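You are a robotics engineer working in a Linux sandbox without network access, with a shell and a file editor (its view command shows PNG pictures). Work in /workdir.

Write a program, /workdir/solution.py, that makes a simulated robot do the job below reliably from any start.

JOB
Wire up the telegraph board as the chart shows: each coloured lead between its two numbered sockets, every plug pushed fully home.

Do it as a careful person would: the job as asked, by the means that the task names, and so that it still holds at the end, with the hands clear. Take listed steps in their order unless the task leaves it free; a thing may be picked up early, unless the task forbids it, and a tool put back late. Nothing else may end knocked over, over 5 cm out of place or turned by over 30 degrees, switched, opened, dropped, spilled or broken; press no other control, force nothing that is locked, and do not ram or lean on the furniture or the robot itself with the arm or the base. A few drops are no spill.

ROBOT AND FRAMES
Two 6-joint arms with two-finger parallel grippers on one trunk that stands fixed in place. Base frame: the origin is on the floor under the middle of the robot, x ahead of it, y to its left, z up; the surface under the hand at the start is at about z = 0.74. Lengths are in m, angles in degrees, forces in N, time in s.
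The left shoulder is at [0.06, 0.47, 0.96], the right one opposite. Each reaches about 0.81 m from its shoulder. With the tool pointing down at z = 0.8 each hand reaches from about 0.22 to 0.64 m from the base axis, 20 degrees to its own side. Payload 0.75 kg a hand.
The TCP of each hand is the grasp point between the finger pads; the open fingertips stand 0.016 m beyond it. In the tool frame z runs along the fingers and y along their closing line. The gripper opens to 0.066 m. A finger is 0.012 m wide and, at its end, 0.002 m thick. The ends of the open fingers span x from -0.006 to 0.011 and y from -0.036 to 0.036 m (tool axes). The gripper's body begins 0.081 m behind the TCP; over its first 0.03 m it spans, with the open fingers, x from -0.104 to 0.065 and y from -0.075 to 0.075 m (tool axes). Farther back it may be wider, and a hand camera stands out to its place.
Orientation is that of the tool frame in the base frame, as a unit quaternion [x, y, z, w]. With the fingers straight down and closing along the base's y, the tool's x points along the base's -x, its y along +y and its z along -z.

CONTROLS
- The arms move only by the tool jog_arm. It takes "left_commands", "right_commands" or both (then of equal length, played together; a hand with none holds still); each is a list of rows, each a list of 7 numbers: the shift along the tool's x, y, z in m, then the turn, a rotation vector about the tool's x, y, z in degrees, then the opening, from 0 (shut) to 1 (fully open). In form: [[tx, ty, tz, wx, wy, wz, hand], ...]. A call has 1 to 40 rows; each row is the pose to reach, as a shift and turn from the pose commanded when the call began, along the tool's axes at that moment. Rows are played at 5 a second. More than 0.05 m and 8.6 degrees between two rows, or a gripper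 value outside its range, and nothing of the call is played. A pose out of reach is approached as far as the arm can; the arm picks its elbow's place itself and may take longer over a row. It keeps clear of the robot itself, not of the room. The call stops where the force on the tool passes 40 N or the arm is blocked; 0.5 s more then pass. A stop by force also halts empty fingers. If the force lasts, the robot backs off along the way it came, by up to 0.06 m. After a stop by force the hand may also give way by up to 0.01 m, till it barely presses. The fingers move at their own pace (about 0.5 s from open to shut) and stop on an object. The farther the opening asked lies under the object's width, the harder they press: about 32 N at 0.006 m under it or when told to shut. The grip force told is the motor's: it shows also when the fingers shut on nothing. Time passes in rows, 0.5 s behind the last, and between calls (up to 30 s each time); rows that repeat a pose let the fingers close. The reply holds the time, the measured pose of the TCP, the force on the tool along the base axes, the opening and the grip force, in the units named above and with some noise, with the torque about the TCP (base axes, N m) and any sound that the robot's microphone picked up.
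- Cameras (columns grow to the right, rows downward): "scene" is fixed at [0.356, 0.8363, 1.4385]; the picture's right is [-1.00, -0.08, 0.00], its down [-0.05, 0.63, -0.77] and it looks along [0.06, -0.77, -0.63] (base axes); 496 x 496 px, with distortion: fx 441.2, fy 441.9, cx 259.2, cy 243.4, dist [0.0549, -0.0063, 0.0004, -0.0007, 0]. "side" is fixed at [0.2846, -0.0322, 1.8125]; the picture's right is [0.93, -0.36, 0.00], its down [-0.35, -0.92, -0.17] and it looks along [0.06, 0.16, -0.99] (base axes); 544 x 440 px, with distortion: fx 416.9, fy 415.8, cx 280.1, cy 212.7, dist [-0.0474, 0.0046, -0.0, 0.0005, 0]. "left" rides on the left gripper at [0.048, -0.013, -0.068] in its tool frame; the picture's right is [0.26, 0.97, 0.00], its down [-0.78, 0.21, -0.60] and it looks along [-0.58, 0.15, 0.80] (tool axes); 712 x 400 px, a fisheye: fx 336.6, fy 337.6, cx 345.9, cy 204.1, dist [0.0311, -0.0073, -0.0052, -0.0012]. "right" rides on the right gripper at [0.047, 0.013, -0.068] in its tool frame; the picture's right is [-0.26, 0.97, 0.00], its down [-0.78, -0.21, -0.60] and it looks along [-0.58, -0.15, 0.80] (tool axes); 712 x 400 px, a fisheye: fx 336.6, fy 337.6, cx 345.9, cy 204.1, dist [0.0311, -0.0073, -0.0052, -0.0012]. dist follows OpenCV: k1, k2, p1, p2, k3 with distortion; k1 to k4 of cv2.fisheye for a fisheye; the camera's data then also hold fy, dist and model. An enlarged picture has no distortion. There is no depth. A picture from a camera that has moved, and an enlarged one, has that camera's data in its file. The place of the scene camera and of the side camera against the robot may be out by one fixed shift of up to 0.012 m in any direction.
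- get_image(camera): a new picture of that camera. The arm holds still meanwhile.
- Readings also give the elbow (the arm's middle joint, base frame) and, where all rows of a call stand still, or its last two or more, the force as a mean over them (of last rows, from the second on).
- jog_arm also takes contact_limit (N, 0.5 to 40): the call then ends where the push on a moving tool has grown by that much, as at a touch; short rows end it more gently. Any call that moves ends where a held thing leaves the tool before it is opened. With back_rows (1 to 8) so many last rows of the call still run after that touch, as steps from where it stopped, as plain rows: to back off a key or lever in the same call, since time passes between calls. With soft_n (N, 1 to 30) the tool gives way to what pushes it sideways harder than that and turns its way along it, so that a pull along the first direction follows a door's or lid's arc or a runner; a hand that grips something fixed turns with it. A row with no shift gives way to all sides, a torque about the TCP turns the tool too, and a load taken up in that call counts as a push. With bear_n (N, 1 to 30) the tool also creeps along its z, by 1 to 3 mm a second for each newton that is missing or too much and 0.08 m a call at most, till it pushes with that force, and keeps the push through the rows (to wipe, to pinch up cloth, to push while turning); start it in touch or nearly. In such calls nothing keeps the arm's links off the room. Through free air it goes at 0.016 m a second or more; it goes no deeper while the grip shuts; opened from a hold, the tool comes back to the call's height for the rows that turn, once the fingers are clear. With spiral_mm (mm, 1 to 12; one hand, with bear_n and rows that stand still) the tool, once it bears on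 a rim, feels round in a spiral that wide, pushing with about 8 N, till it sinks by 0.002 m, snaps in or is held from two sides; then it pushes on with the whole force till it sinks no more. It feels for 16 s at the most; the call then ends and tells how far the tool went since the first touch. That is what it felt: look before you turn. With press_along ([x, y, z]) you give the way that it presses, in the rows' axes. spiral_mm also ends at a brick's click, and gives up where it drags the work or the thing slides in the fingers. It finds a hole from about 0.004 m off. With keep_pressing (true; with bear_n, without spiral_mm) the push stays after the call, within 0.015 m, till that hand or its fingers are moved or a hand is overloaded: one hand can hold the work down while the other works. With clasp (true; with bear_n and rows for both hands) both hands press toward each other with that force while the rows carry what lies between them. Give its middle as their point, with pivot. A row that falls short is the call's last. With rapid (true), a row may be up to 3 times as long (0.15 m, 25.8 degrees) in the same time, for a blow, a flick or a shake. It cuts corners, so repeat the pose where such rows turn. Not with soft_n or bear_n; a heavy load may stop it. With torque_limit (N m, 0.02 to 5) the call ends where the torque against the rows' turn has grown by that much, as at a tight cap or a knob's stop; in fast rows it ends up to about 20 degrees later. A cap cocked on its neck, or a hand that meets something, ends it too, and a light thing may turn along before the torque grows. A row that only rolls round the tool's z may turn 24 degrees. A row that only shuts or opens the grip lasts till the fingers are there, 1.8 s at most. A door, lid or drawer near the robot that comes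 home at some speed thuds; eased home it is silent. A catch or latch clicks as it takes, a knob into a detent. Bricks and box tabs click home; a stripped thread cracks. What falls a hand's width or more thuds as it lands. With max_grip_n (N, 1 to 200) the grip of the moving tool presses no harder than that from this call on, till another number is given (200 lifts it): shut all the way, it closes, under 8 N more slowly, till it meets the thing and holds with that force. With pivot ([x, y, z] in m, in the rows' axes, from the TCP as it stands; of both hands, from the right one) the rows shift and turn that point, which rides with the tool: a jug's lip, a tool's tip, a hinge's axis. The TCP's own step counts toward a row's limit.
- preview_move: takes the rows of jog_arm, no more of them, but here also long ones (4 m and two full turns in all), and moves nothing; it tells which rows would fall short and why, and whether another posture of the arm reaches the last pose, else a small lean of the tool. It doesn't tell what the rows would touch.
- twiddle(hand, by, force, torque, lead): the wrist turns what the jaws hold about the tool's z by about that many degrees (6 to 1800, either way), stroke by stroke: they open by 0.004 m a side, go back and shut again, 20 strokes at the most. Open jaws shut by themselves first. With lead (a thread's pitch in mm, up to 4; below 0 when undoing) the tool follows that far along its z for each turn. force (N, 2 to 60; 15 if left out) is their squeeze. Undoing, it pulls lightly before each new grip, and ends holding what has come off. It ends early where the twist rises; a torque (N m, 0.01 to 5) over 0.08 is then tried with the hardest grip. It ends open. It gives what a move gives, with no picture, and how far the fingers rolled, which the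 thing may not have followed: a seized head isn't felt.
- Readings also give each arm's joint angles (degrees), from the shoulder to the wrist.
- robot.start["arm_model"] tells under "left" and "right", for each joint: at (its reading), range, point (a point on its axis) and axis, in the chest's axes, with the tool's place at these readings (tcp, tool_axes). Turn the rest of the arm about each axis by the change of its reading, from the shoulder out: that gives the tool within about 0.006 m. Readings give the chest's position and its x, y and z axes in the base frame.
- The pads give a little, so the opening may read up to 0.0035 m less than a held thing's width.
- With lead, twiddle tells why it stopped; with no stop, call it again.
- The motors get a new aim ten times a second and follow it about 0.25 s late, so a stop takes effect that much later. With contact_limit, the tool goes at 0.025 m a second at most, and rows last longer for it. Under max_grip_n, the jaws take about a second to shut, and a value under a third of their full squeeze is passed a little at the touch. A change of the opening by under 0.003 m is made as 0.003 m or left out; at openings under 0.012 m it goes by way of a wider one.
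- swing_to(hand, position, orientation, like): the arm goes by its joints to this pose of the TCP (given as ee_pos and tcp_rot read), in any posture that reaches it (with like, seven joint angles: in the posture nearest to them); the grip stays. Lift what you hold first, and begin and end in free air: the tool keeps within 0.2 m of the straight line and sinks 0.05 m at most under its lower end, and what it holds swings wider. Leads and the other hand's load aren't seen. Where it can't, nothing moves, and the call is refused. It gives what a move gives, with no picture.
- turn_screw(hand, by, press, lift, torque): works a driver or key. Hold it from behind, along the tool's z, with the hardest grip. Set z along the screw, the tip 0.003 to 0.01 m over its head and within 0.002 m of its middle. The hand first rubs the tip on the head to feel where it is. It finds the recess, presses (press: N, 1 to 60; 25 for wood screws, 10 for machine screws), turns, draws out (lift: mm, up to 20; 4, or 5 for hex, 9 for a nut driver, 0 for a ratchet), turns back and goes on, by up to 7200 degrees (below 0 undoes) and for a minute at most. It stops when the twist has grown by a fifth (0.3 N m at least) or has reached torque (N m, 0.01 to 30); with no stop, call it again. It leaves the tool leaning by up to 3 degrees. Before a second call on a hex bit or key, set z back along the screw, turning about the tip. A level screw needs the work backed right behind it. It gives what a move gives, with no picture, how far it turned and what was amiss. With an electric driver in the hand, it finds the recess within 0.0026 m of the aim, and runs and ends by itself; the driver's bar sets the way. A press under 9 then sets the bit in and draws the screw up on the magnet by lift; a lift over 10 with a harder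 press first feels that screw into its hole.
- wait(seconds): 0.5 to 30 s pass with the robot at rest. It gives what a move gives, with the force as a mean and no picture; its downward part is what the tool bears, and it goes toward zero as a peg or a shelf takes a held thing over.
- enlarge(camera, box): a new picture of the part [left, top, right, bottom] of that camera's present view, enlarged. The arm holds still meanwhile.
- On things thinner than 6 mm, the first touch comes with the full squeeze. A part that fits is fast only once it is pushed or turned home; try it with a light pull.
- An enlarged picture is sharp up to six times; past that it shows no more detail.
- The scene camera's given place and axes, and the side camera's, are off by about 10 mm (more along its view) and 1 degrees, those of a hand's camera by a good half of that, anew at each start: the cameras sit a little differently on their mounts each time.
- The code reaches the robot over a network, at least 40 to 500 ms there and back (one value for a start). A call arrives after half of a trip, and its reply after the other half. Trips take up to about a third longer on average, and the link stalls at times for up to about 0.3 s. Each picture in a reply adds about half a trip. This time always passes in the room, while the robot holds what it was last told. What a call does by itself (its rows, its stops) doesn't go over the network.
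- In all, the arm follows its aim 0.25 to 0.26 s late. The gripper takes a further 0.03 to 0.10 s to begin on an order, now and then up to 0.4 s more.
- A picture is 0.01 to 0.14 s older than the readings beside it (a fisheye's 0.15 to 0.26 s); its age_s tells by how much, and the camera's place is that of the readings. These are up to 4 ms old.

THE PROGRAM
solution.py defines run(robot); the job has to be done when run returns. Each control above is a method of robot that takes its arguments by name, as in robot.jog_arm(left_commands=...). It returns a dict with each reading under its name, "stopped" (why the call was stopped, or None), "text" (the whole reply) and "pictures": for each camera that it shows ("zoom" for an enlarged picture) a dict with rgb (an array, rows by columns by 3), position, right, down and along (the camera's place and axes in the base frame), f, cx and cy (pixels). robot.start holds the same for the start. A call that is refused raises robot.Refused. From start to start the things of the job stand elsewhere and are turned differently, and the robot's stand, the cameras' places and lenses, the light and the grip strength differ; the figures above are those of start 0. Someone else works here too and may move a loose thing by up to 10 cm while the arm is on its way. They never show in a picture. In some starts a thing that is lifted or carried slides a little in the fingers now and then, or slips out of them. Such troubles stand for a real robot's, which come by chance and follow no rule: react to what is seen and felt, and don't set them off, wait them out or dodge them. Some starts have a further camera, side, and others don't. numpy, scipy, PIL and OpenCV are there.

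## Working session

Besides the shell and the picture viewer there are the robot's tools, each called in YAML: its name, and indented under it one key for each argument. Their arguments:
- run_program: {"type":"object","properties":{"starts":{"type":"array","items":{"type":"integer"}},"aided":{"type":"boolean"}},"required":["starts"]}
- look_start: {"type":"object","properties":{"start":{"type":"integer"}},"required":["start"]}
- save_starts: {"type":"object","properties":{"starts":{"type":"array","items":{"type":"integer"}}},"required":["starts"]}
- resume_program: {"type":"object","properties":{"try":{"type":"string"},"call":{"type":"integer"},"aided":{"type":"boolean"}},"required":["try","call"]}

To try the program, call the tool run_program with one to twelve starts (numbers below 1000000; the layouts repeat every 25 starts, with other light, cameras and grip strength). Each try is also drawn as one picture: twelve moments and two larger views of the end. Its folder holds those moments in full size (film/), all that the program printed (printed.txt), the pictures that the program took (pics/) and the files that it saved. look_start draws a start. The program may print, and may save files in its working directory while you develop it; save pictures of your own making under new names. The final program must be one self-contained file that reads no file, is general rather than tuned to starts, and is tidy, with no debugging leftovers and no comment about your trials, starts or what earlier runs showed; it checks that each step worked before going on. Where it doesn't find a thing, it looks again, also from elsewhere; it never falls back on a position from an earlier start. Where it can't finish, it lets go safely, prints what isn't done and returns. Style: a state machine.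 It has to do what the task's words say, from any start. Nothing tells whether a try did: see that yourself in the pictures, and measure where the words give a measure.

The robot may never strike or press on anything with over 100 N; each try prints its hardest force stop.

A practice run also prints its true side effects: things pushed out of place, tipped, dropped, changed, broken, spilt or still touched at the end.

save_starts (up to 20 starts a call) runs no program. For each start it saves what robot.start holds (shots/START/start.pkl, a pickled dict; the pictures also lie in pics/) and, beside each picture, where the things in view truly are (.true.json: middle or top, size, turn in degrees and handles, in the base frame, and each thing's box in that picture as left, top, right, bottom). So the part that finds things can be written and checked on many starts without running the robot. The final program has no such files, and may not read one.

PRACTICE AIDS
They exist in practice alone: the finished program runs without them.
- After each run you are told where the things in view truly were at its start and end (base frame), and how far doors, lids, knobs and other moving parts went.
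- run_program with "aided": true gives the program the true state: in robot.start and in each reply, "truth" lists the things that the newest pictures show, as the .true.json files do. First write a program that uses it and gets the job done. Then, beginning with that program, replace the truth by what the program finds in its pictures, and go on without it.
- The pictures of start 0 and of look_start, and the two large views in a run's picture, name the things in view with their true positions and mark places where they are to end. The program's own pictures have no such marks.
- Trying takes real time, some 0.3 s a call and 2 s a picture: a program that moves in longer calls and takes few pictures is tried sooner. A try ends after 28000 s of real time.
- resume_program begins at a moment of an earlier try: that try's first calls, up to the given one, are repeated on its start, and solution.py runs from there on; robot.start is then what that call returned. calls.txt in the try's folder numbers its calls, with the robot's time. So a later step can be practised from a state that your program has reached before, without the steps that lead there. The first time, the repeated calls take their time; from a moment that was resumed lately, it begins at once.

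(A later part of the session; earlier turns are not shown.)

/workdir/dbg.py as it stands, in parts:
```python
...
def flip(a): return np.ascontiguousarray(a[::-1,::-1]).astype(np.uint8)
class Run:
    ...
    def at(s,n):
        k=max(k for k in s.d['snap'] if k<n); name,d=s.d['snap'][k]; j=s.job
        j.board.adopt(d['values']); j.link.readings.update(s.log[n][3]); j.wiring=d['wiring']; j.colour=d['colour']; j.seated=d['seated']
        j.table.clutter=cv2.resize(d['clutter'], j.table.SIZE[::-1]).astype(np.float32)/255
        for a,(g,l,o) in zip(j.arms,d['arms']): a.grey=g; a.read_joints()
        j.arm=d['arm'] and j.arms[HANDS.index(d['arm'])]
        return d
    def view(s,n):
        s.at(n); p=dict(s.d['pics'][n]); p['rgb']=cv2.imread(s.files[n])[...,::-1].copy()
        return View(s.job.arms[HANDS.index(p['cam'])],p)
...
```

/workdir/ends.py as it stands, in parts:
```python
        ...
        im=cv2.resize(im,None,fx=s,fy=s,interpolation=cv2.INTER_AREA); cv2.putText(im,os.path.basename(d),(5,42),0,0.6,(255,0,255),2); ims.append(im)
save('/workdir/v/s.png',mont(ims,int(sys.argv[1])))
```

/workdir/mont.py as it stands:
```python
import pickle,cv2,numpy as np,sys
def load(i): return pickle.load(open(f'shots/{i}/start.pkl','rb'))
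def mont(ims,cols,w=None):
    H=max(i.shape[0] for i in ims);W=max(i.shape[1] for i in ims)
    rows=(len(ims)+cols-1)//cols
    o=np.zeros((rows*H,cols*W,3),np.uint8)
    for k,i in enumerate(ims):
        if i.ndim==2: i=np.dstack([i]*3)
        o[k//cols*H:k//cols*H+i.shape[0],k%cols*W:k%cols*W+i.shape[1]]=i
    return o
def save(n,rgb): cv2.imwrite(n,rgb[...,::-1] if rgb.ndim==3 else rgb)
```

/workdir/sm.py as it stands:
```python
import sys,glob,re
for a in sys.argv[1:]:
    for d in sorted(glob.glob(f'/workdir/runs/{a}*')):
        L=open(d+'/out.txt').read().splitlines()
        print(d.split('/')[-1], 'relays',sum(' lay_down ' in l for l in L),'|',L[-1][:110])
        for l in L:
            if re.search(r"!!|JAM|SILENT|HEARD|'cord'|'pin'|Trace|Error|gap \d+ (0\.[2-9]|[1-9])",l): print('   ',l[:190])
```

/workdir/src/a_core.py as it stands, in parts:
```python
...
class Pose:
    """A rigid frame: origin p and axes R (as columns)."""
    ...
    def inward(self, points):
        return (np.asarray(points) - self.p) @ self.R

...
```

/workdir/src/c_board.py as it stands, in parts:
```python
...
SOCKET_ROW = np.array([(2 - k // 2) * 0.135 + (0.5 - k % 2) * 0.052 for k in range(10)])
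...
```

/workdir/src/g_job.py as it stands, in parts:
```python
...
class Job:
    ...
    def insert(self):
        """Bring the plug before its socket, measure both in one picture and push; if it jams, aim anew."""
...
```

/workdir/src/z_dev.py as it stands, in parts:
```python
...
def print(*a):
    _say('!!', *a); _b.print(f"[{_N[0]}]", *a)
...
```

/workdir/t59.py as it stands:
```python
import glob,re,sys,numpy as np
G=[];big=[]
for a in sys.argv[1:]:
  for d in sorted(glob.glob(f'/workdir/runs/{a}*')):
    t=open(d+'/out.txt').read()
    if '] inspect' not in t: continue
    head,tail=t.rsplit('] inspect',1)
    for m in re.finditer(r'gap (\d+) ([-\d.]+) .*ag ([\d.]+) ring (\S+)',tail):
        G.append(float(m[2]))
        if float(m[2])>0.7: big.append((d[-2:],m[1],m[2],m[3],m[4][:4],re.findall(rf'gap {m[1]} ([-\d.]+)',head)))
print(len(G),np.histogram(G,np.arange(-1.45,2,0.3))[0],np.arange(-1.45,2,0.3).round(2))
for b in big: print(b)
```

run_program:
  starts: [100,101,103,105,106,107,108,112,113,115,116,118]

```text
start 100: the program ran to its end; ended at 878 s after 603 calls; force stops 0; side effects: none; picture: runs/035_start100/film.png
truly, at the start (base frame, m): red lead middle [0.334, 0.211, 0.743]; red plug middle [0.415, 0.289, 0.746], turned -61.0 degrees; red plug middle [0.443, 0.241, 0.747], turned -62.0 degrees; blue lead middle [0.285, -0.162, 0.742]; blue plug middle [0.397, -0.15, 0.746], turned -98.0 degrees; blue plug middle [0.39, -0.205, 0.746], turned -98.0 degrees; green lead middle [0.367, 0.169, 0.744]; green plug middle [0.479, 0.151, 0.746], turned -114.0 degrees; green plug middle [0.456, 0.1, 0.746], turned -113.0 degrees; yellow lead middle [0.24, 0.386, 0.734]; yellow plug middle [0.352, 0.402, 0.747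], turned -97.0 degrees; yellow plug middle [0.345, 0.347, 0.747], turned -96.0 degrees; white lead middle [0.352, -0.05, 0.743]; white plug middle [0.463, -0.032, 0.746], turned -95.0 degrees; white plug middle [0.458, -0.088, 0.746], turned -95.0 degrees
truly, at the end (base frame, m): red lead middle [0.45, 0.219, 0.772]; red plug middle [0.532, 0.344, 0.776], turned 90.0 degrees; red plug middle [0.532, 0.126, 0.776], turned -99.0 degrees; blue lead middle [0.44, -0.052, 0.756]; blue plug middle [0.532, 0.074, 0.776], turned -90.0 degrees; blue plug middle [0.531, -0.144, 0.776], turned -90.0 degrees; green lead middle [0.434, -0.1, 0.765]; green plug middle [0.532, -0.196, 0.776], turned -90.0 degrees; green plug middle [0.532, -0.061, 0.776], turned 90.0 degrees; yellow lead middle [0.433, 0.102, 0.756]; yellow plug middle [0.532, 0.209, 0.776], turned -90.0 degrees; yellow plug middle [0.532, -0.009, 0.776], turned -91.0 degrees; white lead middle [0.424, 0.332, 0.756]; white plug middle [0.532, 0.396, 0.776], turned -90.0 degrees; white plug middle [0.532, 0.261, 0.776], turned -90.0 degrees

start 101: the program ran to its end; ended at 837 s after 555 calls; force stops 0; side effects: none; picture: runs/035_start101/film.png
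truly, at the start (base frame, m): red lead middle [0.328, 0.242, 0.743]; red plug middle [0.432, 0.286, 0.746], turned -82.0 degrees; red plug middle [0.44, 0.23, 0.746], turned -82.0 degrees; blue lead middle [0.388, -0.189, 0.743]; blue plug middle [0.498, -0.159, 0.746], turned -89.0 degrees; blue plug middle [0.499, -0.215, 0.746], turned -89.0 degrees; green lead middle [0.337, 0.103, 0.743]; green plug middle [0.45, 0.096, 0.746], turned -108.0 degrees; green plug middle [0.433, 0.042, 0.746], turned -108.0 degrees; yellow lead middle [0.391, 0.336, 0.743]; yellow plug middle [0.5, 0.36, 0.746], turned -88.0 degrees; yellow plug middle [0.502, 0.304, 0.746], turned -88.0 degrees; white lead middle [0.367, -0.011, 0.743]; white plug middle [0.48, -0.013, 0.746], turned -105.0 degrees; white plug middle [0.465, -0.067, 0.746], turned -105.0 degrees
truly, at the end (base frame, m): red lead middle [0.432, 0.234, 0.758]; red plug middle [0.532, 0.344, 0.776], turned -90.0 degrees; red plug middle [0.532, 0.126, 0.776], turned -90.0 degrees; blue lead middle [0.433, -0.043, 0.756]; blue plug middle [0.532, 0.074, 0.776], turned -90.0 degrees; blue plug middle [0.532, -0.144, 0.776], turned -90.0 degrees; green lead middle [0.442, -0.095, 0.764]; green plug middle [0.532, -0.196, 0.776], turned -90.0 degrees; green plug middle [0.532, -0.061, 0.776], turned 90.0 degrees; yellow lead middle [0.433, 0.104, 0.756]; yellow plug middle [0.532, 0.209, 0.776], turned -90.0 degrees; yellow plug middle [0.532, -0.009, 0.776], turned -90.0 degrees; white lead middle [0.424, 0.329, 0.756]; white plug middle [0.532, 0.396, 0.776], turned -90.0 degrees; white plug middle [0.532, 0.261, 0.776], turned -90.0 degrees

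start 103: the program ran to its end; ended at 818 s after 497 calls; force stops 0; side effects: none; picture: runs/035_start103/film.png
truly, at the start (base frame, m): red lead middle [0.323, 0.156, 0.743]; red plug middle [0.396, 0.244, 0.746], turned -54.0 degrees; red plug middle [0.428, 0.198, 0.746], turned -54.0 degrees; blue lead middle [0.368, -0.205, 0.743]; blue plug middle [0.481, -0.219, 0.746], turned -111.0 degrees; blue plug middle [0.461, -0.271, 0.746], turned -111.0 degrees; green lead middle [0.324, 0.048, 0.744]; green plug middle [0.422, 0.102, 0.747], turned -72.0 degrees; green plug middle [0.437, 0.053, 0.746], turned -75.0 degrees; yellow lead middle [0.366, 0.299, 0.743]; yellow plug middle [0.476, 0.303, 0.746], turned -95.0 degrees; yellow plug middle [0.471, 0.247, 0.746], turned -95.0 degrees; white lead middle [0.293, -0.019, 0.744]; white plug middle [0.406, -0.002, 0.747], turned -94.0 degrees; white plug middle [0.399, -0.057, 0.746], turned -97.0 degrees
truly, at the end (base frame, m): red lead middle [0.432, 0.238, 0.756]; red plug middle [0.531, 0.344, 0.776], turned -90.0 degrees; red plug middle [0.532, 0.126, 0.776], turned -90.0 degrees; blue lead middle [0.432, -0.037, 0.757]; blue plug middle [0.532, 0.074, 0.776], turned -90.0 degrees; blue plug middle [0.532, -0.144, 0.776], turned -90.0 degrees; green lead middle [0.425, -0.129, 0.755]; green plug middle [0.532, -0.061, 0.776], turned -90.0 degrees; green plug middle [0.532, -0.196, 0.776], turned -90.0 degrees; yellow lead middle [0.433, 0.105, 0.756]; yellow plug middle [0.532, 0.209, 0.776], turned -90.0 degrees; yellow plug middle [0.532, -0.009, 0.776], turned -90.0 degrees; white lead middle [0.425, 0.34, 0.758]; white plug middle [0.532, 0.396, 0.776], turned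 -90.0 degrees; white plug middle [0.532, 0.261, 0.776], turned -86.0 degrees

start 105: the program ran to its end; ended at 874 s after 539 calls; force stops 0; side effects: none; picture: runs/035_start105/film.png
truly, at the start (base frame, m): red lead middle [0.334, 0.288, 0.743]; red plug middle [0.446, 0.281, 0.747], turned -110.0 degrees; red plug middle [0.429, 0.226, 0.746], turned -108.0 degrees; blue lead middle [0.371, -0.225, 0.743]; blue plug middle [0.468, -0.166, 0.746], turned -73.0 degrees; blue plug middle [0.484, -0.22, 0.746], turned -73.0 degrees; green lead middle [0.364, 0.172, 0.744]; green plug middle [0.479, 0.188, 0.746], turned -96.0 degrees; green plug middle [0.468, 0.13, 0.747], turned -96.0 degrees; yellow lead middle [0.36, 0.368, 0.744]; yellow plug middle [0.46, 0.423, 0.746], turned -76.0 degrees; yellow plug middle [0.473, 0.369, 0.746], turned -76.0 degrees; white lead middle [0.38, 0.083, 0.743]; white plug middle [0.491, 0.061, 0.746], turned -116.0 degrees; white plug middle [0.467, 0.01, 0.746], turned -116.0 degrees
truly, at the end (base frame, m): red lead middle [0.432, 0.234, 0.757]; red plug middle [0.532, 0.344, 0.776], turned -90.0 degrees; red plug middle [0.532, 0.126, 0.776], turned -90.0 degrees; blue lead middle [0.432, -0.04, 0.757]; blue plug middle [0.532, 0.074, 0.776], turned -90.0 degrees; blue plug middle [0.532, -0.144, 0.776], turned -90.0 degrees; green lead middle [0.425, -0.126, 0.755]; green plug middle [0.532, -0.061, 0.776], turned -90.0 degrees; green plug middle [0.532, -0.196, 0.776], turned -90.0 degrees; yellow lead middle [0.433, 0.101, 0.756]; yellow plug middle [0.532, 0.209, 0.776], turned -90.0 degrees; yellow plug middle [0.532, -0.009, 0.776], turned -90.0 degrees; white lead middle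 [0.425, 0.328, 0.756]; white plug middle [0.532, 0.396, 0.776], turned -90.0 degrees; white plug middle [0.532, 0.261, 0.776], turned -90.0 degrees

start 106: the program ran to its end; ended at 773 s after 577 calls; force stops 0; side effects: none; picture: runs/035_start106/film.png
truly, at the start (base frame, m): red lead middle [0.368, 0.352, 0.743]; red plug middle [0.481, 0.345, 0.746], turned -108.0 degrees; red plug middle [0.464, 0.292, 0.746], turned -108.0 degrees; blue lead middle [0.359, -0.152, 0.743]; blue plug middle [0.471, -0.171, 0.746], turned -114.0 degrees; blue plug middle [0.448, -0.222, 0.746], turned -114.0 degrees; green lead middle [0.345, 0.2, 0.743]; green plug middle [0.456, 0.226, 0.746], turned -91.0 degrees; green plug middle [0.455, 0.17, 0.746], turned -91.0 degrees; yellow lead middle [0.35, 0.481, 0.743]; yellow plug middle [0.463, 0.492, 0.746], turned -99.0 degrees; yellow plug middle [0.455, 0.436, 0.746], turned -99.0 degrees; white lead middle [0.369, 0.008, 0.743]; white plug middle [0.481, 0.025, 0.746], turned -96.0 degrees; white plug middle [0.475, -0.031, 0.746], turned -96.0 degrees
truly, at the end (base frame, m): red lead middle [0.433, 0.284, 0.757]; red plug middle [0.532, 0.394, 0.776], turned -90.0 degrees; red plug middle [0.532, 0.176, 0.776], turned -90.0 degrees; blue lead middle [0.432, 0.015, 0.756]; blue plug middle [0.532, 0.124, 0.776], turned -90.0 degrees; blue plug middle [0.532, -0.094, 0.776], turned -90.0 degrees; green lead middle [0.424, -0.079, 0.755]; green plug middle [0.531, -0.011, 0.776], turned -90.0 degrees; green plug middle [0.532, -0.146, 0.776], turned -90.0 degrees; yellow lead middle [0.433, 0.152, 0.756]; yellow plug middle [0.532, 0.259, 0.776], turned -90.0 degrees; yellow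 plug middle [0.532, 0.041, 0.776], turned -90.0 degrees; white lead middle [0.426, 0.378, 0.753]; white plug middle [0.532, 0.446, 0.776], turned -90.0 degrees; white plug middle [0.532, 0.311, 0.776], turned -90.0 degrees

start 107: the program ran to its end; ended at 746 s after 494 calls; force stops 0; side effects: none; picture: runs/035_start107/film.png
truly, at the start (base frame, m): red lead middle [0.309, 0.276, 0.743]; red plug middle [0.423, 0.28, 0.746], turned -102.0 degrees; red plug middle [0.411, 0.225, 0.746], turned -102.0 degrees; blue lead middle [0.308, -0.173, 0.743]; blue plug middle [0.408, -0.118, 0.746], turned -75.0 degrees; blue plug middle [0.422, -0.173, 0.746], turned -75.0 degrees; green lead middle [0.31, 0.145, 0.743]; green plug middle [0.422, 0.131, 0.746], turned -112.0 degrees; green plug middle [0.402, 0.079, 0.746], turned -112.0 degrees; yellow lead middle [0.299, 0.441, 0.743]; yellow plug middle [0.413, 0.438, 0.746], turned -106.0 degrees; yellow plug middle [0.397, 0.384, 0.746], turned -106.0 degrees; white lead middle [0.241, 0.015, 0.742]; white plug middle [0.339, 0.073, 0.746], turned -73.0 degrees; white plug middle [0.355, 0.019, 0.746], turned -73.0 degrees
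truly, at the end (base frame, m): red lead middle [0.382, 0.283, 0.759]; red plug middle [0.482, 0.394, 0.776], turned -90.0 degrees; red plug middle [0.482, 0.176, 0.776], turned -90.0 degrees; blue lead middle [0.382, 0.013, 0.756]; blue plug middle [0.482, 0.124, 0.776], turned -90.0 degrees; blue plug middle [0.482, -0.094, 0.776], turned -90.0 degrees; green lead middle [0.374, -0.077, 0.758]; green plug middle [0.482, -0.011, 0.776], turned -90.0 degrees; green plug middle [0.482, -0.146, 0.776], turned -90.0 degrees; yellow lead middle [0.383, 0.151, 0.755]; yellow plug middle [0.482, 0.259, 0.776], turned -90.0 degrees; yellow plug middle [0.482, 0.041, 0.776], turned -90.0 degrees; white lead middle [0.372, 0.376, 0.759]; white plug middle [0.482, 0.446, 0.776], turned -90.0 degrees; white plug middle [0.482, 0.311, 0.776], turned -90.0 degrees

start 108: the program ran to its end; ended at 868 s after 607 calls; force stops 0; side effects: none; picture: runs/035_start108/film.png
truly, at the start (base frame, m): red lead middle [0.299, 0.2, 0.743]; red plug middle [0.413, 0.25, 0.746], turned -78.0 degrees; red plug middle [0.404, 0.173, 0.747], turned -88.0 degrees; blue lead middle [0.313, -0.262, 0.743]; blue plug middle [0.4, -0.189, 0.746], turned -64.0 degrees; blue plug middle [0.425, -0.24, 0.746], turned -64.0 degrees; green lead middle [0.334, 0.091, 0.743]; green plug middle [0.442, 0.144, 0.746], turned -84.0 degrees; green plug middle [0.443, 0.0, 0.747], turned -115.0 degrees; yellow lead middle [0.309, 0.368, 0.743]; yellow plug middle [0.417, 0.403, 0.746], turned -86.0 degrees; yellow plug middle [0.421, 0.347, 0.746], turned -86.0 degrees; white lead middle [0.382, 0.041, 0.743]; white plug middle [0.495, 0.031, 0.746], turned -110.0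 degrees; white plug middle [0.476, -0.023, 0.746], turned -109.0 degrees
truly, at the end (base frame, m): red lead middle [0.431, 0.232, 0.761]; red plug middle [0.532, 0.344, 0.776], turned -90.0 degrees; red plug middle [0.532, 0.126, 0.776], turned -90.0 degrees; blue lead middle [0.432, -0.035, 0.757]; blue plug middle [0.532, 0.074, 0.776], turned -90.0 degrees; blue plug middle [0.532, -0.144, 0.776], turned -90.0 degrees; green lead middle [0.425, -0.123, 0.756]; green plug middle [0.532, -0.061, 0.776], turned -90.0 degrees; green plug middle [0.532, -0.196, 0.776], turned -90.0 degrees; yellow lead middle [0.441, 0.079, 0.762]; yellow plug middle [0.532, -0.009, 0.776], turned 90.0 degrees; yellow plug middle [0.532, 0.209, 0.776], turned -90.0 degrees; white lead middle [0.424, 0.329, 0.757]; white plug middle [0.532, 0.396, 0.776], turned -90.0 degrees; white plug middle [0.532, 0.261, 0.776], turned -90.0 degrees

start 112: the program ran to its end; ended at 707 s after 489 calls; force stops 0; side effects: none; picture: runs/035_start112/film.png
truly, at the start (base frame, m): red lead middle [0.328, 0.278, 0.743]; red plug middle [0.441, 0.268, 0.746], turned -109.0 degrees; red plug middle [0.422, 0.216, 0.746], turned -109.0 degrees; blue lead middle [0.358, -0.178, 0.743]; blue plug middle [0.471, -0.174, 0.746], turned -102.0 degrees; blue plug middle [0.459, -0.229, 0.746], turned -102.0 degrees; green lead middle [0.374, 0.054, 0.743]; green plug middle [0.484, 0.084, 0.746], turned -89.0 degrees; green plug middle [0.485, 0.028, 0.746], turned -89.0 degrees; yellow lead middle [0.33, 0.396, 0.743]; yellow plug middle [0.441, 0.418, 0.746], turned -93.0 degrees; yellow plug middle [0.438, 0.362, 0.746], turned -93.0 degrees; white lead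 middle [0.324, -0.023, 0.744]; white plug middle [0.437, -0.03, 0.747], turned -109.0 degrees; white plug middle [0.421, -0.085, 0.746], turned -109.0 degrees
truly, at the end (base frame, m): red lead middle [0.432, 0.234, 0.757]; red plug middle [0.532, 0.344, 0.776], turned -90.0 degrees; red plug middle [0.532, 0.126, 0.776], turned -90.0 degrees; blue lead middle [0.432, -0.034, 0.757]; blue plug middle [0.532, 0.074, 0.776], turned -90.0 degrees; blue plug middle [0.532, -0.144, 0.776], turned -90.0 degrees; green lead middle [0.425, -0.127, 0.755]; green plug middle [0.532, -0.061, 0.776], turned -90.0 degrees; green plug middle [0.532, -0.196, 0.776], turned -90.0 degrees; yellow lead middle [0.433, 0.098, 0.757]; yellow plug middle [0.532, 0.209, 0.776], turned -90.0 degrees; yellow plug middle [0.532, -0.009, 0.776], turned -90.0 degrees; white lead middle [0.424, 0.33, 0.756]; white plug middle [0.532, 0.396, 0.776], turned -90.0 degrees; white plug middle [0.532, 0.261, 0.776], turned -90.0 degrees

start 113: the program ran to its end; ended at 1043 s after 602 calls; force stops 0; side effects: none; picture: runs/035_start113/film.png
truly, at the start (base frame, m): red lead middle [0.305, 0.152, 0.743]; red plug middle [0.396, 0.221, 0.746], turned -66.0 degrees; red plug middle [0.417, 0.169, 0.747], turned -67.0 degrees; blue lead middle [0.379, -0.254, 0.743]; blue plug middle [0.485, -0.214, 0.746], turned -84.0 degrees; blue plug middle [0.491, -0.27, 0.746], turned -84.0 degrees; green lead middle [0.376, 0.047, 0.744]; green plug middle [0.48, 0.086, 0.746], turned -87.0 degrees; green plug middle [0.49, 0.03, 0.746], turned -81.0 degrees; yellow lead middle [0.342, 0.357, 0.743]; yellow plug middle [0.45, 0.39, 0.746], turned -88.0 degrees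; yellow plug middle [0.453, 0.334, 0.746], turned -88.0 degrees; white lead middle [0.303, 0.047, 0.744]; white plug middle [0.41, 0.018, 0.746], turned -120.0 degrees; white plug middle [0.387, -0.03, 0.746], turned -118.0 degrees
truly, at the end (base frame, m): red lead middle [0.432, 0.237, 0.76]; red plug middle [0.532, 0.126, 0.776], turned 90.0 degrees; red plug middle [0.532, 0.344, 0.776], turned 90.0 degrees; blue lead middle [0.435, -0.052, 0.771]; blue plug middle [0.532, 0.074, 0.776], turned -90.0 degrees; blue plug middle [0.532, -0.144, 0.776], turned -90.0 degrees; green lead middle [0.433, -0.101, 0.766]; green plug middle [0.532, -0.196, 0.776], turned -90.0 degrees; green plug middle [0.532, -0.061, 0.776], turned 90.0 degrees; yellow lead middle [0.433, 0.109, 0.757]; yellow plug middle [0.532, 0.209, 0.776], turned -90.0 degrees; yellow plug middle [0.532, -0.009, 0.776], turned -90.0 degrees; white lead middle [0.425, 0.329, 0.755]; white plug middle [0.532, 0.396, 0.776], turned -90.0 degrees; white plug middle [0.532, 0.261, 0.776], turned -90.0 degrees
[170] pick_up: the plug is not under the hand

start 115: the program ran to its end; ended at 889 s after 502 calls; force stops 0; side effects: none; picture: runs/035_start115/film.png
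truly, at the start (base frame, m): red lead middle [0.318, 0.323, 0.744]; red plug middle [0.431, 0.316, 0.747], turned -109.0 degrees; red plug middle [0.414, 0.262, 0.746], turned -108.0 degrees; blue lead middle [0.26, -0.14, 0.739]; blue plug middle [0.37, -0.115, 0.746], turned -91.0 degrees; blue plug middle [0.369, -0.171, 0.746], turned -91.0 degrees; green lead middle [0.323, 0.141, 0.743]; green plug middle [0.425, 0.191, 0.746], turned -78.0 degrees; green plug middle [0.436, 0.136, 0.746], turned -78.0 degrees; yellow lead middle [0.37, 0.388, 0.743]; yellow plug middle [0.473, 0.436, 0.746], turned -79.0 degrees; yellow plug middle [0.484, 0.381, 0.746], turned -79.0 degrees; white lead middle [0.378, -0.077, 0.743]; white plug middle [0.471, -0.012, 0.746], turned -69.0 degrees; white plug middle [0.49, -0.065, 0.746], turned -69.0 degrees
truly, at the end (base frame, m): red lead middle [0.432, 0.284, 0.757]; red plug middle [0.532, 0.394, 0.776], turned -90.0 degrees; red plug middle [0.532, 0.176, 0.776], turned -90.0 degrees; blue lead middle [0.432, 0.021, 0.756]; blue plug middle [0.532, 0.124, 0.776], turned -90.0 degrees; blue plug middle [0.532, -0.094, 0.776], turned -91.0 degrees; green lead middle [0.425, -0.08, 0.755]; green plug middle [0.532, -0.011, 0.776], turned -90.0 degrees; green plug middle [0.532, -0.146, 0.776], turned -90.0 degrees; yellow lead middle [0.433, 0.147, 0.755]; yellow plug middle [0.531, 0.259, 0.776], turned -90.0 degrees; yellow plug middle [0.532, 0.041, 0.776], turned -90.0 degrees; white lead middle [0.424, 0.377, 0.755]; white plug middle [0.532, 0.446, 0.776], turned -90.0 degrees; white plug middle [0.532, 0.311, 0.776], turned -90.0 degrees

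start 116: the program ran to its end; ended at 842 s after 515 calls; force stops 0; side effects: none; picture: runs/035_start116/film.png
truly, at the start (base frame, m): red lead middle [0.383, 0.187, 0.743]; red plug middle [0.481, 0.243, 0.746], turned -74.0 degrees; red plug middle [0.496, 0.189, 0.746], turned -74.0 degrees; blue lead middle [0.395, -0.299, 0.743]; blue plug middle [0.482, -0.227, 0.746], turned -65.0 degrees; blue plug middle [0.506, -0.278, 0.746], turned -65.0 degrees; green lead middle [0.333, 0.03, 0.743]; green plug middle [0.43, 0.088, 0.746], turned -73.0 degrees; green plug middle [0.447, 0.035, 0.746], turned -73.0 degrees; yellow lead middle [0.315, 0.359, 0.743]; yellow plug middle [0.426, 0.38, 0.746], turned -93.0 degrees; yellow plug middle [0.423, 0.324, 0.746], turned -93.0 degrees; white lead middle [0.365, -0.13, 0.743]; white plug middle [0.449, -0.055, 0.746], turned -63.0 degrees; white plug middle [0.475, -0.105, 0.746], turned -63.0 degrees
truly, at the end (base frame, m): red lead middle [0.432, 0.237, 0.757]; red plug middle [0.532, 0.344, 0.776], turned -90.0 degrees; red plug middle [0.532, 0.126, 0.776], turned -90.0 degrees; blue lead middle [0.432, -0.037, 0.757]; blue plug middle [0.532, 0.074, 0.776], turned -90.0 degrees; blue plug middle [0.532, -0.144, 0.776], turned -90.0 degrees; green lead middle [0.425, -0.129, 0.755]; green plug middle [0.532, -0.061, 0.776], turned -90.0 degrees; green plug middle [0.532, -0.196, 0.776], turned -90.0 degrees; yellow lead middle [0.433, 0.101, 0.756]; yellow plug middle [0.532, 0.209, 0.776], turned -90.0 degrees; yellow plug middle [0.532, -0.009, 0.776], turned -90.0 degrees; white lead middle [0.424, 0.331, 0.755]; white plug middle [0.531, 0.396, 0.776], turned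 -90.0 degrees; white plug middle [0.532, 0.261, 0.776], turned -90.0 degrees

start 118: the program ran to its end; ended at 720 s after 503 calls; force stops 0; side effects: none; picture: runs/035_start118/film.png
truly, at the start (base frame, m): red lead middle [0.381, 0.259, 0.743]; red plug middle [0.491, 0.233, 0.746], turned -118.0 degrees; red plug middle [0.465, 0.183, 0.746], turned -118.0 degrees; blue lead middle [0.383, -0.112, 0.743]; blue plug middle [0.492, -0.145, 0.746], turned -122.0 degrees; blue plug middle [0.463, -0.193, 0.746], turned -122.0 degrees; green lead middle [0.333, 0.026, 0.743]; green plug middle [0.434, 0.076, 0.746], turned -78.0 degrees; green plug middle [0.447, 0.022, 0.747], turned -80.0 degrees; yellow lead middle [0.347, 0.318, 0.744]; yellow plug middle [0.456, 0.352, 0.746], turned -87.0 degrees; yellow plug middle [0.458, 0.295, 0.746], turned -87.0 degrees; white lead middle [0.357, -0.026, 0.744]; white plug middle [0.471, -0.035, 0.746], turned -109.0 degrees; white plug middle [0.451, -0.088, 0.746], turned -107.0 degrees
truly, at the end (base frame, m): red lead middle [0.432, 0.234, 0.758]; red plug middle [0.532, 0.344, 0.776], turned -90.0 degrees; red plug middle [0.532, 0.126, 0.776], turned -90.0 degrees; blue lead middle [0.463, -0.026, 0.77]; blue plug middle [0.532, 0.074, 0.776], turned 90.0 degrees; blue plug middle [0.532, -0.144, 0.776], turned -90.0 degrees; green lead middle [0.443, -0.158, 0.768]; green plug middle [0.532, -0.061, 0.776], turned 90.0 degrees; green plug middle [0.532, -0.196, 0.776], turned -90.0 degrees; yellow lead middle [0.434, 0.104, 0.755]; yellow plug middle [0.532, 0.209, 0.776], turned -90.0 degrees; yellow plug middle [0.532, -0.009, 0.776], turned -90.0 degrees; white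 lead middle [0.424, 0.329, 0.756]; white plug middle [0.532, 0.396, 0.776], turned -90.0 degrees; white plug middle [0.532, 0.261, 0.776], turned -90.0 degrees
```

```bash
cd /workdir && python3 sm.py 035 | grep -v "order !!" | cut -c1-140; python3 t59.py 035; cat ends.py; python3 - <<'EOF'
import sys; sys.path.insert(0,'/workdir')
from dbg import *
ims=[]
for name,idx in (('035_start100',(4,8)),('035_start103',(1,2)),('035_start118',(5,7,8,9))):
    R=Run(name); last={}
    for n in sorted(R.files):
        if R.log[n][5]=='gap':
            s0=Pose(*[x for x in R.notes[n] if x[0]=='ring'][0][2]); R.at(n)
            last[int(np.abs(SOCKET_ROW-R.job.board.face.inward(s0.p)[1]).argmin())]=n
    for i in idx:
        im=flip(R.view(last[i]).rgb); im=cv2.resize(im,(400,400),interpolation=cv2.INTER_AREA); cv2.putText(im,name[-8:],(5,20),0,0.6,(255,0,255),2); ims.append(im)
save('/workdir/v/s.png',mont(ims,4))
EOF
```

```text
035_start100 relays 4 | [603] cpu 128.589358256 home [1, 2, 3, 4, 5, 6, 7, 8, 9, 10] t 877.8
    [109]   grasp ('pin', 0.012) w 0.0022 off [28.8 -1.1  1.6] plug dz -0.3 open 13.7
    [565]   gap 1 0.5 . ag 0.99 ring [-0.  -0.8 -0.4]
    [567]   gap 1 0.5 . ag 1.0 ring [-0.  -0.8 -0.6]
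    [577]   push 1 IN SILENT n 0 3 ring [-0.  -0.8 -0.6] entry [13.  -0.4 -0.1] idle 6.0 13.0/11 13.1/20 14.0/26 
035_start101 relays 2 | [555] cpu 98.087693024 home [1, 2, 3, 4, 5, 6, 7, 8, 9, 10] t 836.7
    [406]   gap 4 0.4 . ag 0.97 ring [-0.   0.3  0.1]
    [416]   push 4 IN SILENT n 0 3 ring [-0.   0.3  0.1] entry [13.7 -0.5 -0.1] idle 6.0 13.7/6 13.9/16 13.9/21 
035_start103 relays 1 | [497] cpu 90.64829649400001 home [1, 2, 3, 4, 5, 6, 7, 8, 9, 10] t 818.1
    [429]   grasp ('pin', 0.012) w 0.002 off [29.7 -0.3  3.9] plug dz -0.3 open 13.8
035_start105 relays 2 | [539] cpu 105.610608486 home [1, 2, 3, 4, 5, 6, 7, 8, 9, 10] t 873.6
    [422]   gap 7 0.4 . ag 1.0 ring [-0.   0.1  0. ]
    [432]   push 7 IN SILENT n 0 3 ring [-0.   0.1  0. ] entry [13.  -0.5 -0.1] idle 7.0 13.0/15 13.1/20 14.3/17 
035_start106 relays 3 | [577] cpu 100.650495211 home [1, 2, 3, 4, 5, 6, 7, 8, 9, 10] t 772.8
    [356]   grasp ('cord', -0.04) w 0.0004 off [-18.7   0.5  22.7] plug dz 5.4 open 17.8
    [458]   grasp ('cord', -0.04) w 0.0004 off [-20.7  -1.7  17.8] plug dz 3.4 open 17.8
    [481]   grasp ('cord', -0.04) w 0.0011 off [-19.5  -1.2  25.6] plug dz 4.3 open 17.5
    [539]   gap 2 0.3 . ag 1.0 ring [0.  0.  1.3]
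    [551]   push 2 IN SILENT n 0 3 ring [0.  0.  1.3] entry [13.  -0.2 -0. ] idle 4.0 13.0/11 13.7/15 14.5/26 
035_start107 relays 0 | [494] cpu 78.125343126 home [1, 2, 3, 4, 5, 6, 7, 8, 9, 10] t 746.2
    [137]   gap 1 0.6 . ag 1.0 ring [0.  0.1 0.7]
    [149]   push 1 IN SILENT n 0 3 ring [0.  0.1 0.7] entry [12.6  0.5  0.2] idle 6.0 12.6/13 12.7/20 13.9/24 
035_start108 relays 3 | [607] cpu 130.364456732 home [1, 2, 3, 4, 5, 6, 7, 8, 9, 10] t 868.4
    [340]   grasp ('cord', -0.04) w 0.001 off [-18.7   1.6  20.2] plug dz 1.0 open 17.8
    [404]   grasp ('cord', -0.04) w 0.0008 off [-17.4  -0.2  25. ] plug dz 7.9 open 17.8
    [531]   gap 2 0.3 . ag 1.0 ring [ 0.  -0.3  0.5]
    [541]   push 2 IN SILENT n 0 3 ring [ 0.  -0.3  0.5] entry [13.2  0.   0.2] idle 6.0 13.2/13 13.3/23 14.1/25 
    [566]   gap 10 0.3 . ag 1.0 ring [-0.  -0.4  0.4]
    [568]   gap 10 0.3 . ag 1.0 ring [-0.  -0.2 -0.1]
    [581]   push 10 IN SILENT n 0 3 ring [-0.  -0.2 -0.1] entry [13.1 -0.8  0.1] idle 6.0 13.1/14 13.1/22 13.8/25 
035_start112 relays 0 | [489] cpu 84.552142333 home [1, 2, 3, 4, 5, 6, 7, 8, 9, 10] t 706.9
035_start113 relays 5 | [602] cpu 133.14129142599998 home [1, 2, 3, 4, 5, 6, 7, 8, 9, 10] t 1042.5
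    [170] !! pick_up: the plug is not under the hand
    [185]   grasp ('cord', -0.04) w 0.0006 off [-20.8   0.1  21.3] plug dz 5.2 open 18.0
    [253]   grasp ('pin', 0.012) w 0.002 off [28.9 -0.8  0.5] plug dz 2.6 open 13.8
    [490]   grasp ('pin', 0.012) w 0.002 off [28.6  0.2  1.5] plug dz 0.2 open 9.6
035_start115 relays 1 | [502] cpu 93.583777309 home [1, 2, 3, 4, 5, 6, 7, 8, 9, 10] t 888.3
    [233]   grasp ('cord', -0.04) w 0.0008 off [-20.6   0.1  21.3] plug dz 0.4 open 17.6
035_start116 relays 1 | [515] cpu 97.840559801 home [1, 2, 3, 4, 5, 6, 7, 8, 9, 10] t 841.4
    [402]   gap 7 0.8 . ag 1.0 ring [-0.  -0.1  0.2]
    [412]   push 7 IN SILENT n 0 3 ring [-0.  -0.1  0.2] entry [12.9  0.  -0.2] idle 6.0 12.9/8 14.2/14 14.3/20 
035_start118 relays 1 | [503] cpu 95.92384879400001 home [1, 2, 3, 4, 5, 6, 7, 8, 9, 10] t 720.4
120 [ 0  0 26 88  5  1  0  0  0  0  0] [-1.45 -1.15 -0.85 -0.55 -0.25  0.05  0.35  0.65  0.95  1.25  1.55  1.85]
import cv2,glob,sys,os
from mont import *
ims=[]
for a in sys.argv[3:]:
    for d in sorted(glob.glob(f'/workdir/runs/{a}*')):
        im=cv2.imread(sorted(glob.glob(d+'/film/*'))[-1])[...,::-1].copy(); s=float(sys.argv[2])
        im=cv2.resize(im,None,fx=s,fy=s,interpolation=cv2.INTER_AREA); cv2.putText(im,os.path.basename(d),(5,42),0,0.6,(255,0,255),2); ims.append(im)
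save('/workdir/v/s.png',mont(ims,int(sys.argv[1])))
```

View /workdir/v/s.png

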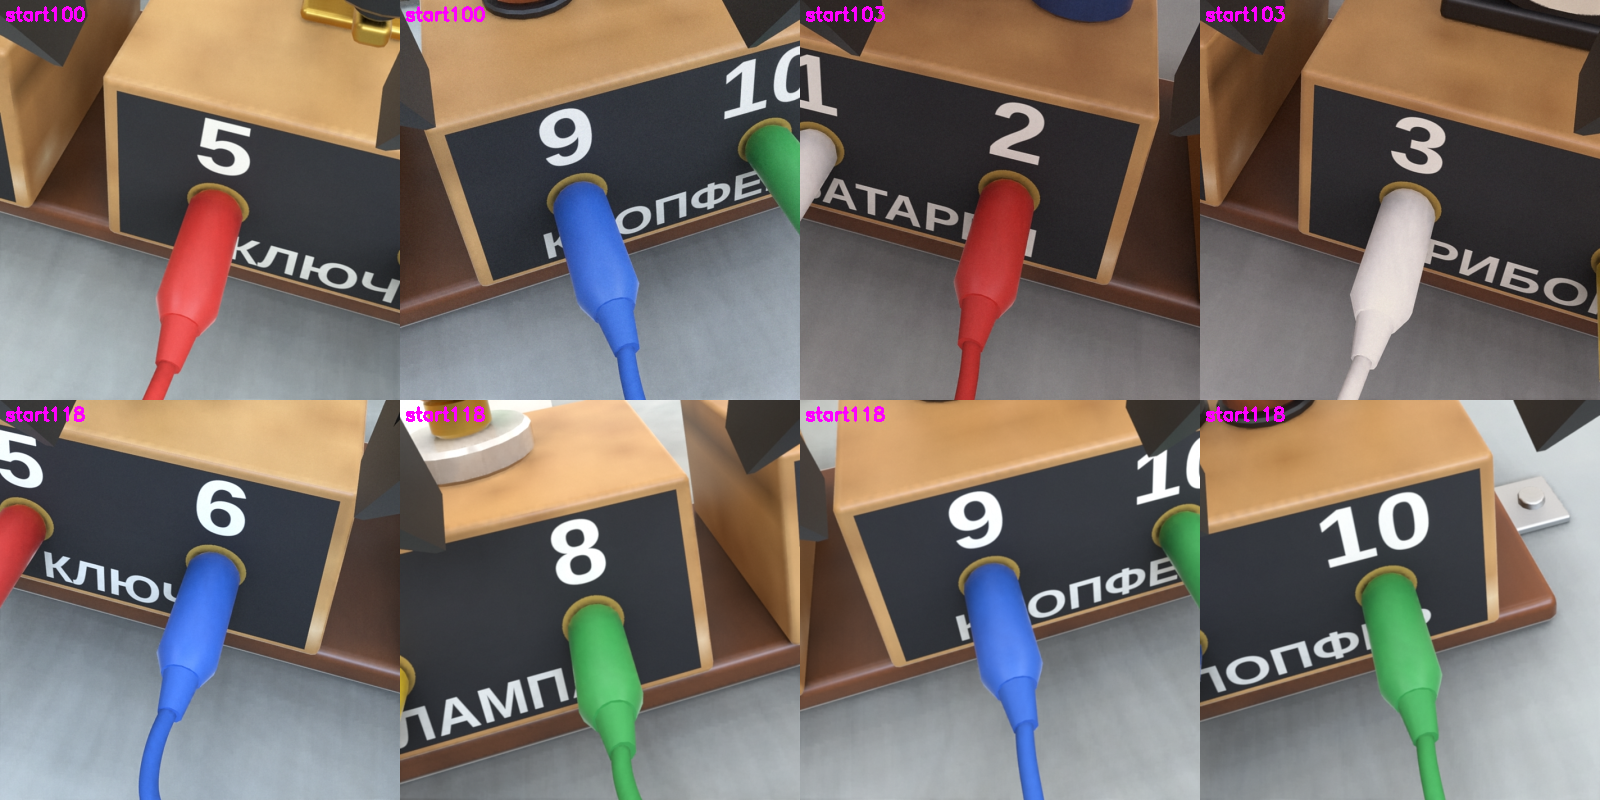

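```bash
cd /workdir && cat src/[a-w]_*.py > /tmp/final.py && awk 'length>120{print FILENAME": "FNR": "length": "$0}' src/[a-w]_*.py; python3 - <<'EOF'
import ast,re,collections
s=open('/tmp/final.py').read(); t=ast.parse(s)
loads=collections.Counter(); defs={}
for n in ast.walk(t):
    if isinstance(n,ast.Name):
        if isinstance(n.ctx,ast.Load): loads[n.id]+=1
        else: defs.setdefault(n.id,n.lineno)
    elif isinstance(n,ast.Attribute):
        if isinstance(n.ctx,ast.Load): loads[n.attr]+=1
        else: defs.setdefault(n.attr,n.lineno)
    elif isinstance(n,(ast.FunctionDef,ast.ClassDef)): defs.setdefault(n.name,n.lineno)
    elif isinstance(n,ast.alias): defs.setdefault(n.asname or n.name,0)
print('unused',[(k,v) for k,v in defs.items() if not loads[k] and not k.startswith('_')])
for f in ast.walk(t):
    if isinstance(f,ast.FunctionDef):
        L={n.id for n in ast.walk(f) if isinstance(n,ast.Name) and isinstance(n.ctx,ast.Load)}
        S={n.id for n in ast.walk(f) if isinstance(n,ast.Name) and isinstance(n.ctx,ast.Store)}|{a.arg for a in f.args.args}
        u=[x for x in S-L if x not in('_','self')]
        if u: print(f.name,u)
print(len(s.splitlines()))
EOF
```

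```text
src/f_plan.py: 89: 125:             return 0.28 * swaps + sum(min((covered(place, order[:k]) for place in self.table.last_seen[order[k]]), default=0)
src/f_plan.py: 142: 121:             return min(1.0, ((strays[:, 0] > back) & (strays[:, 0] < front) & (np.abs(strays[:, 1]) < aside)).sum() / 25)
src/f_plan.py: 193: 123:         return plan._replace(spot=next((spot for spot in spots if self.grip_cost(plan.grip, spot, 0) < np.inf), plan.plug))
src/f_plan.py: 230: 121:                               + 2 * np.linalg.norm(spot.p - plug.p) + abs(heading) / 200 + 10 * max(0, -0.18 - x), spot))
src/f_plan.py: 235: 121:             plan = cheapest(Plan(cost + own + self.grip_cost(grip, spot), plug, grip, None, spot) for own, grip in grips)
src/g_job.py: 591: 123:             arm.creep(self.held.outward(PIN_TIP), self.socket.outward(aim), way, step, self.alignment() * (depth < -0.007))
src/g_job.py: 605: 136:                 if (self.link.sounds["snap"] > snaps or effort >= min(len(efforts), 3 if depth < 0.003 else 7 if depth < 0.0045 else 99)
unused []
1837
```

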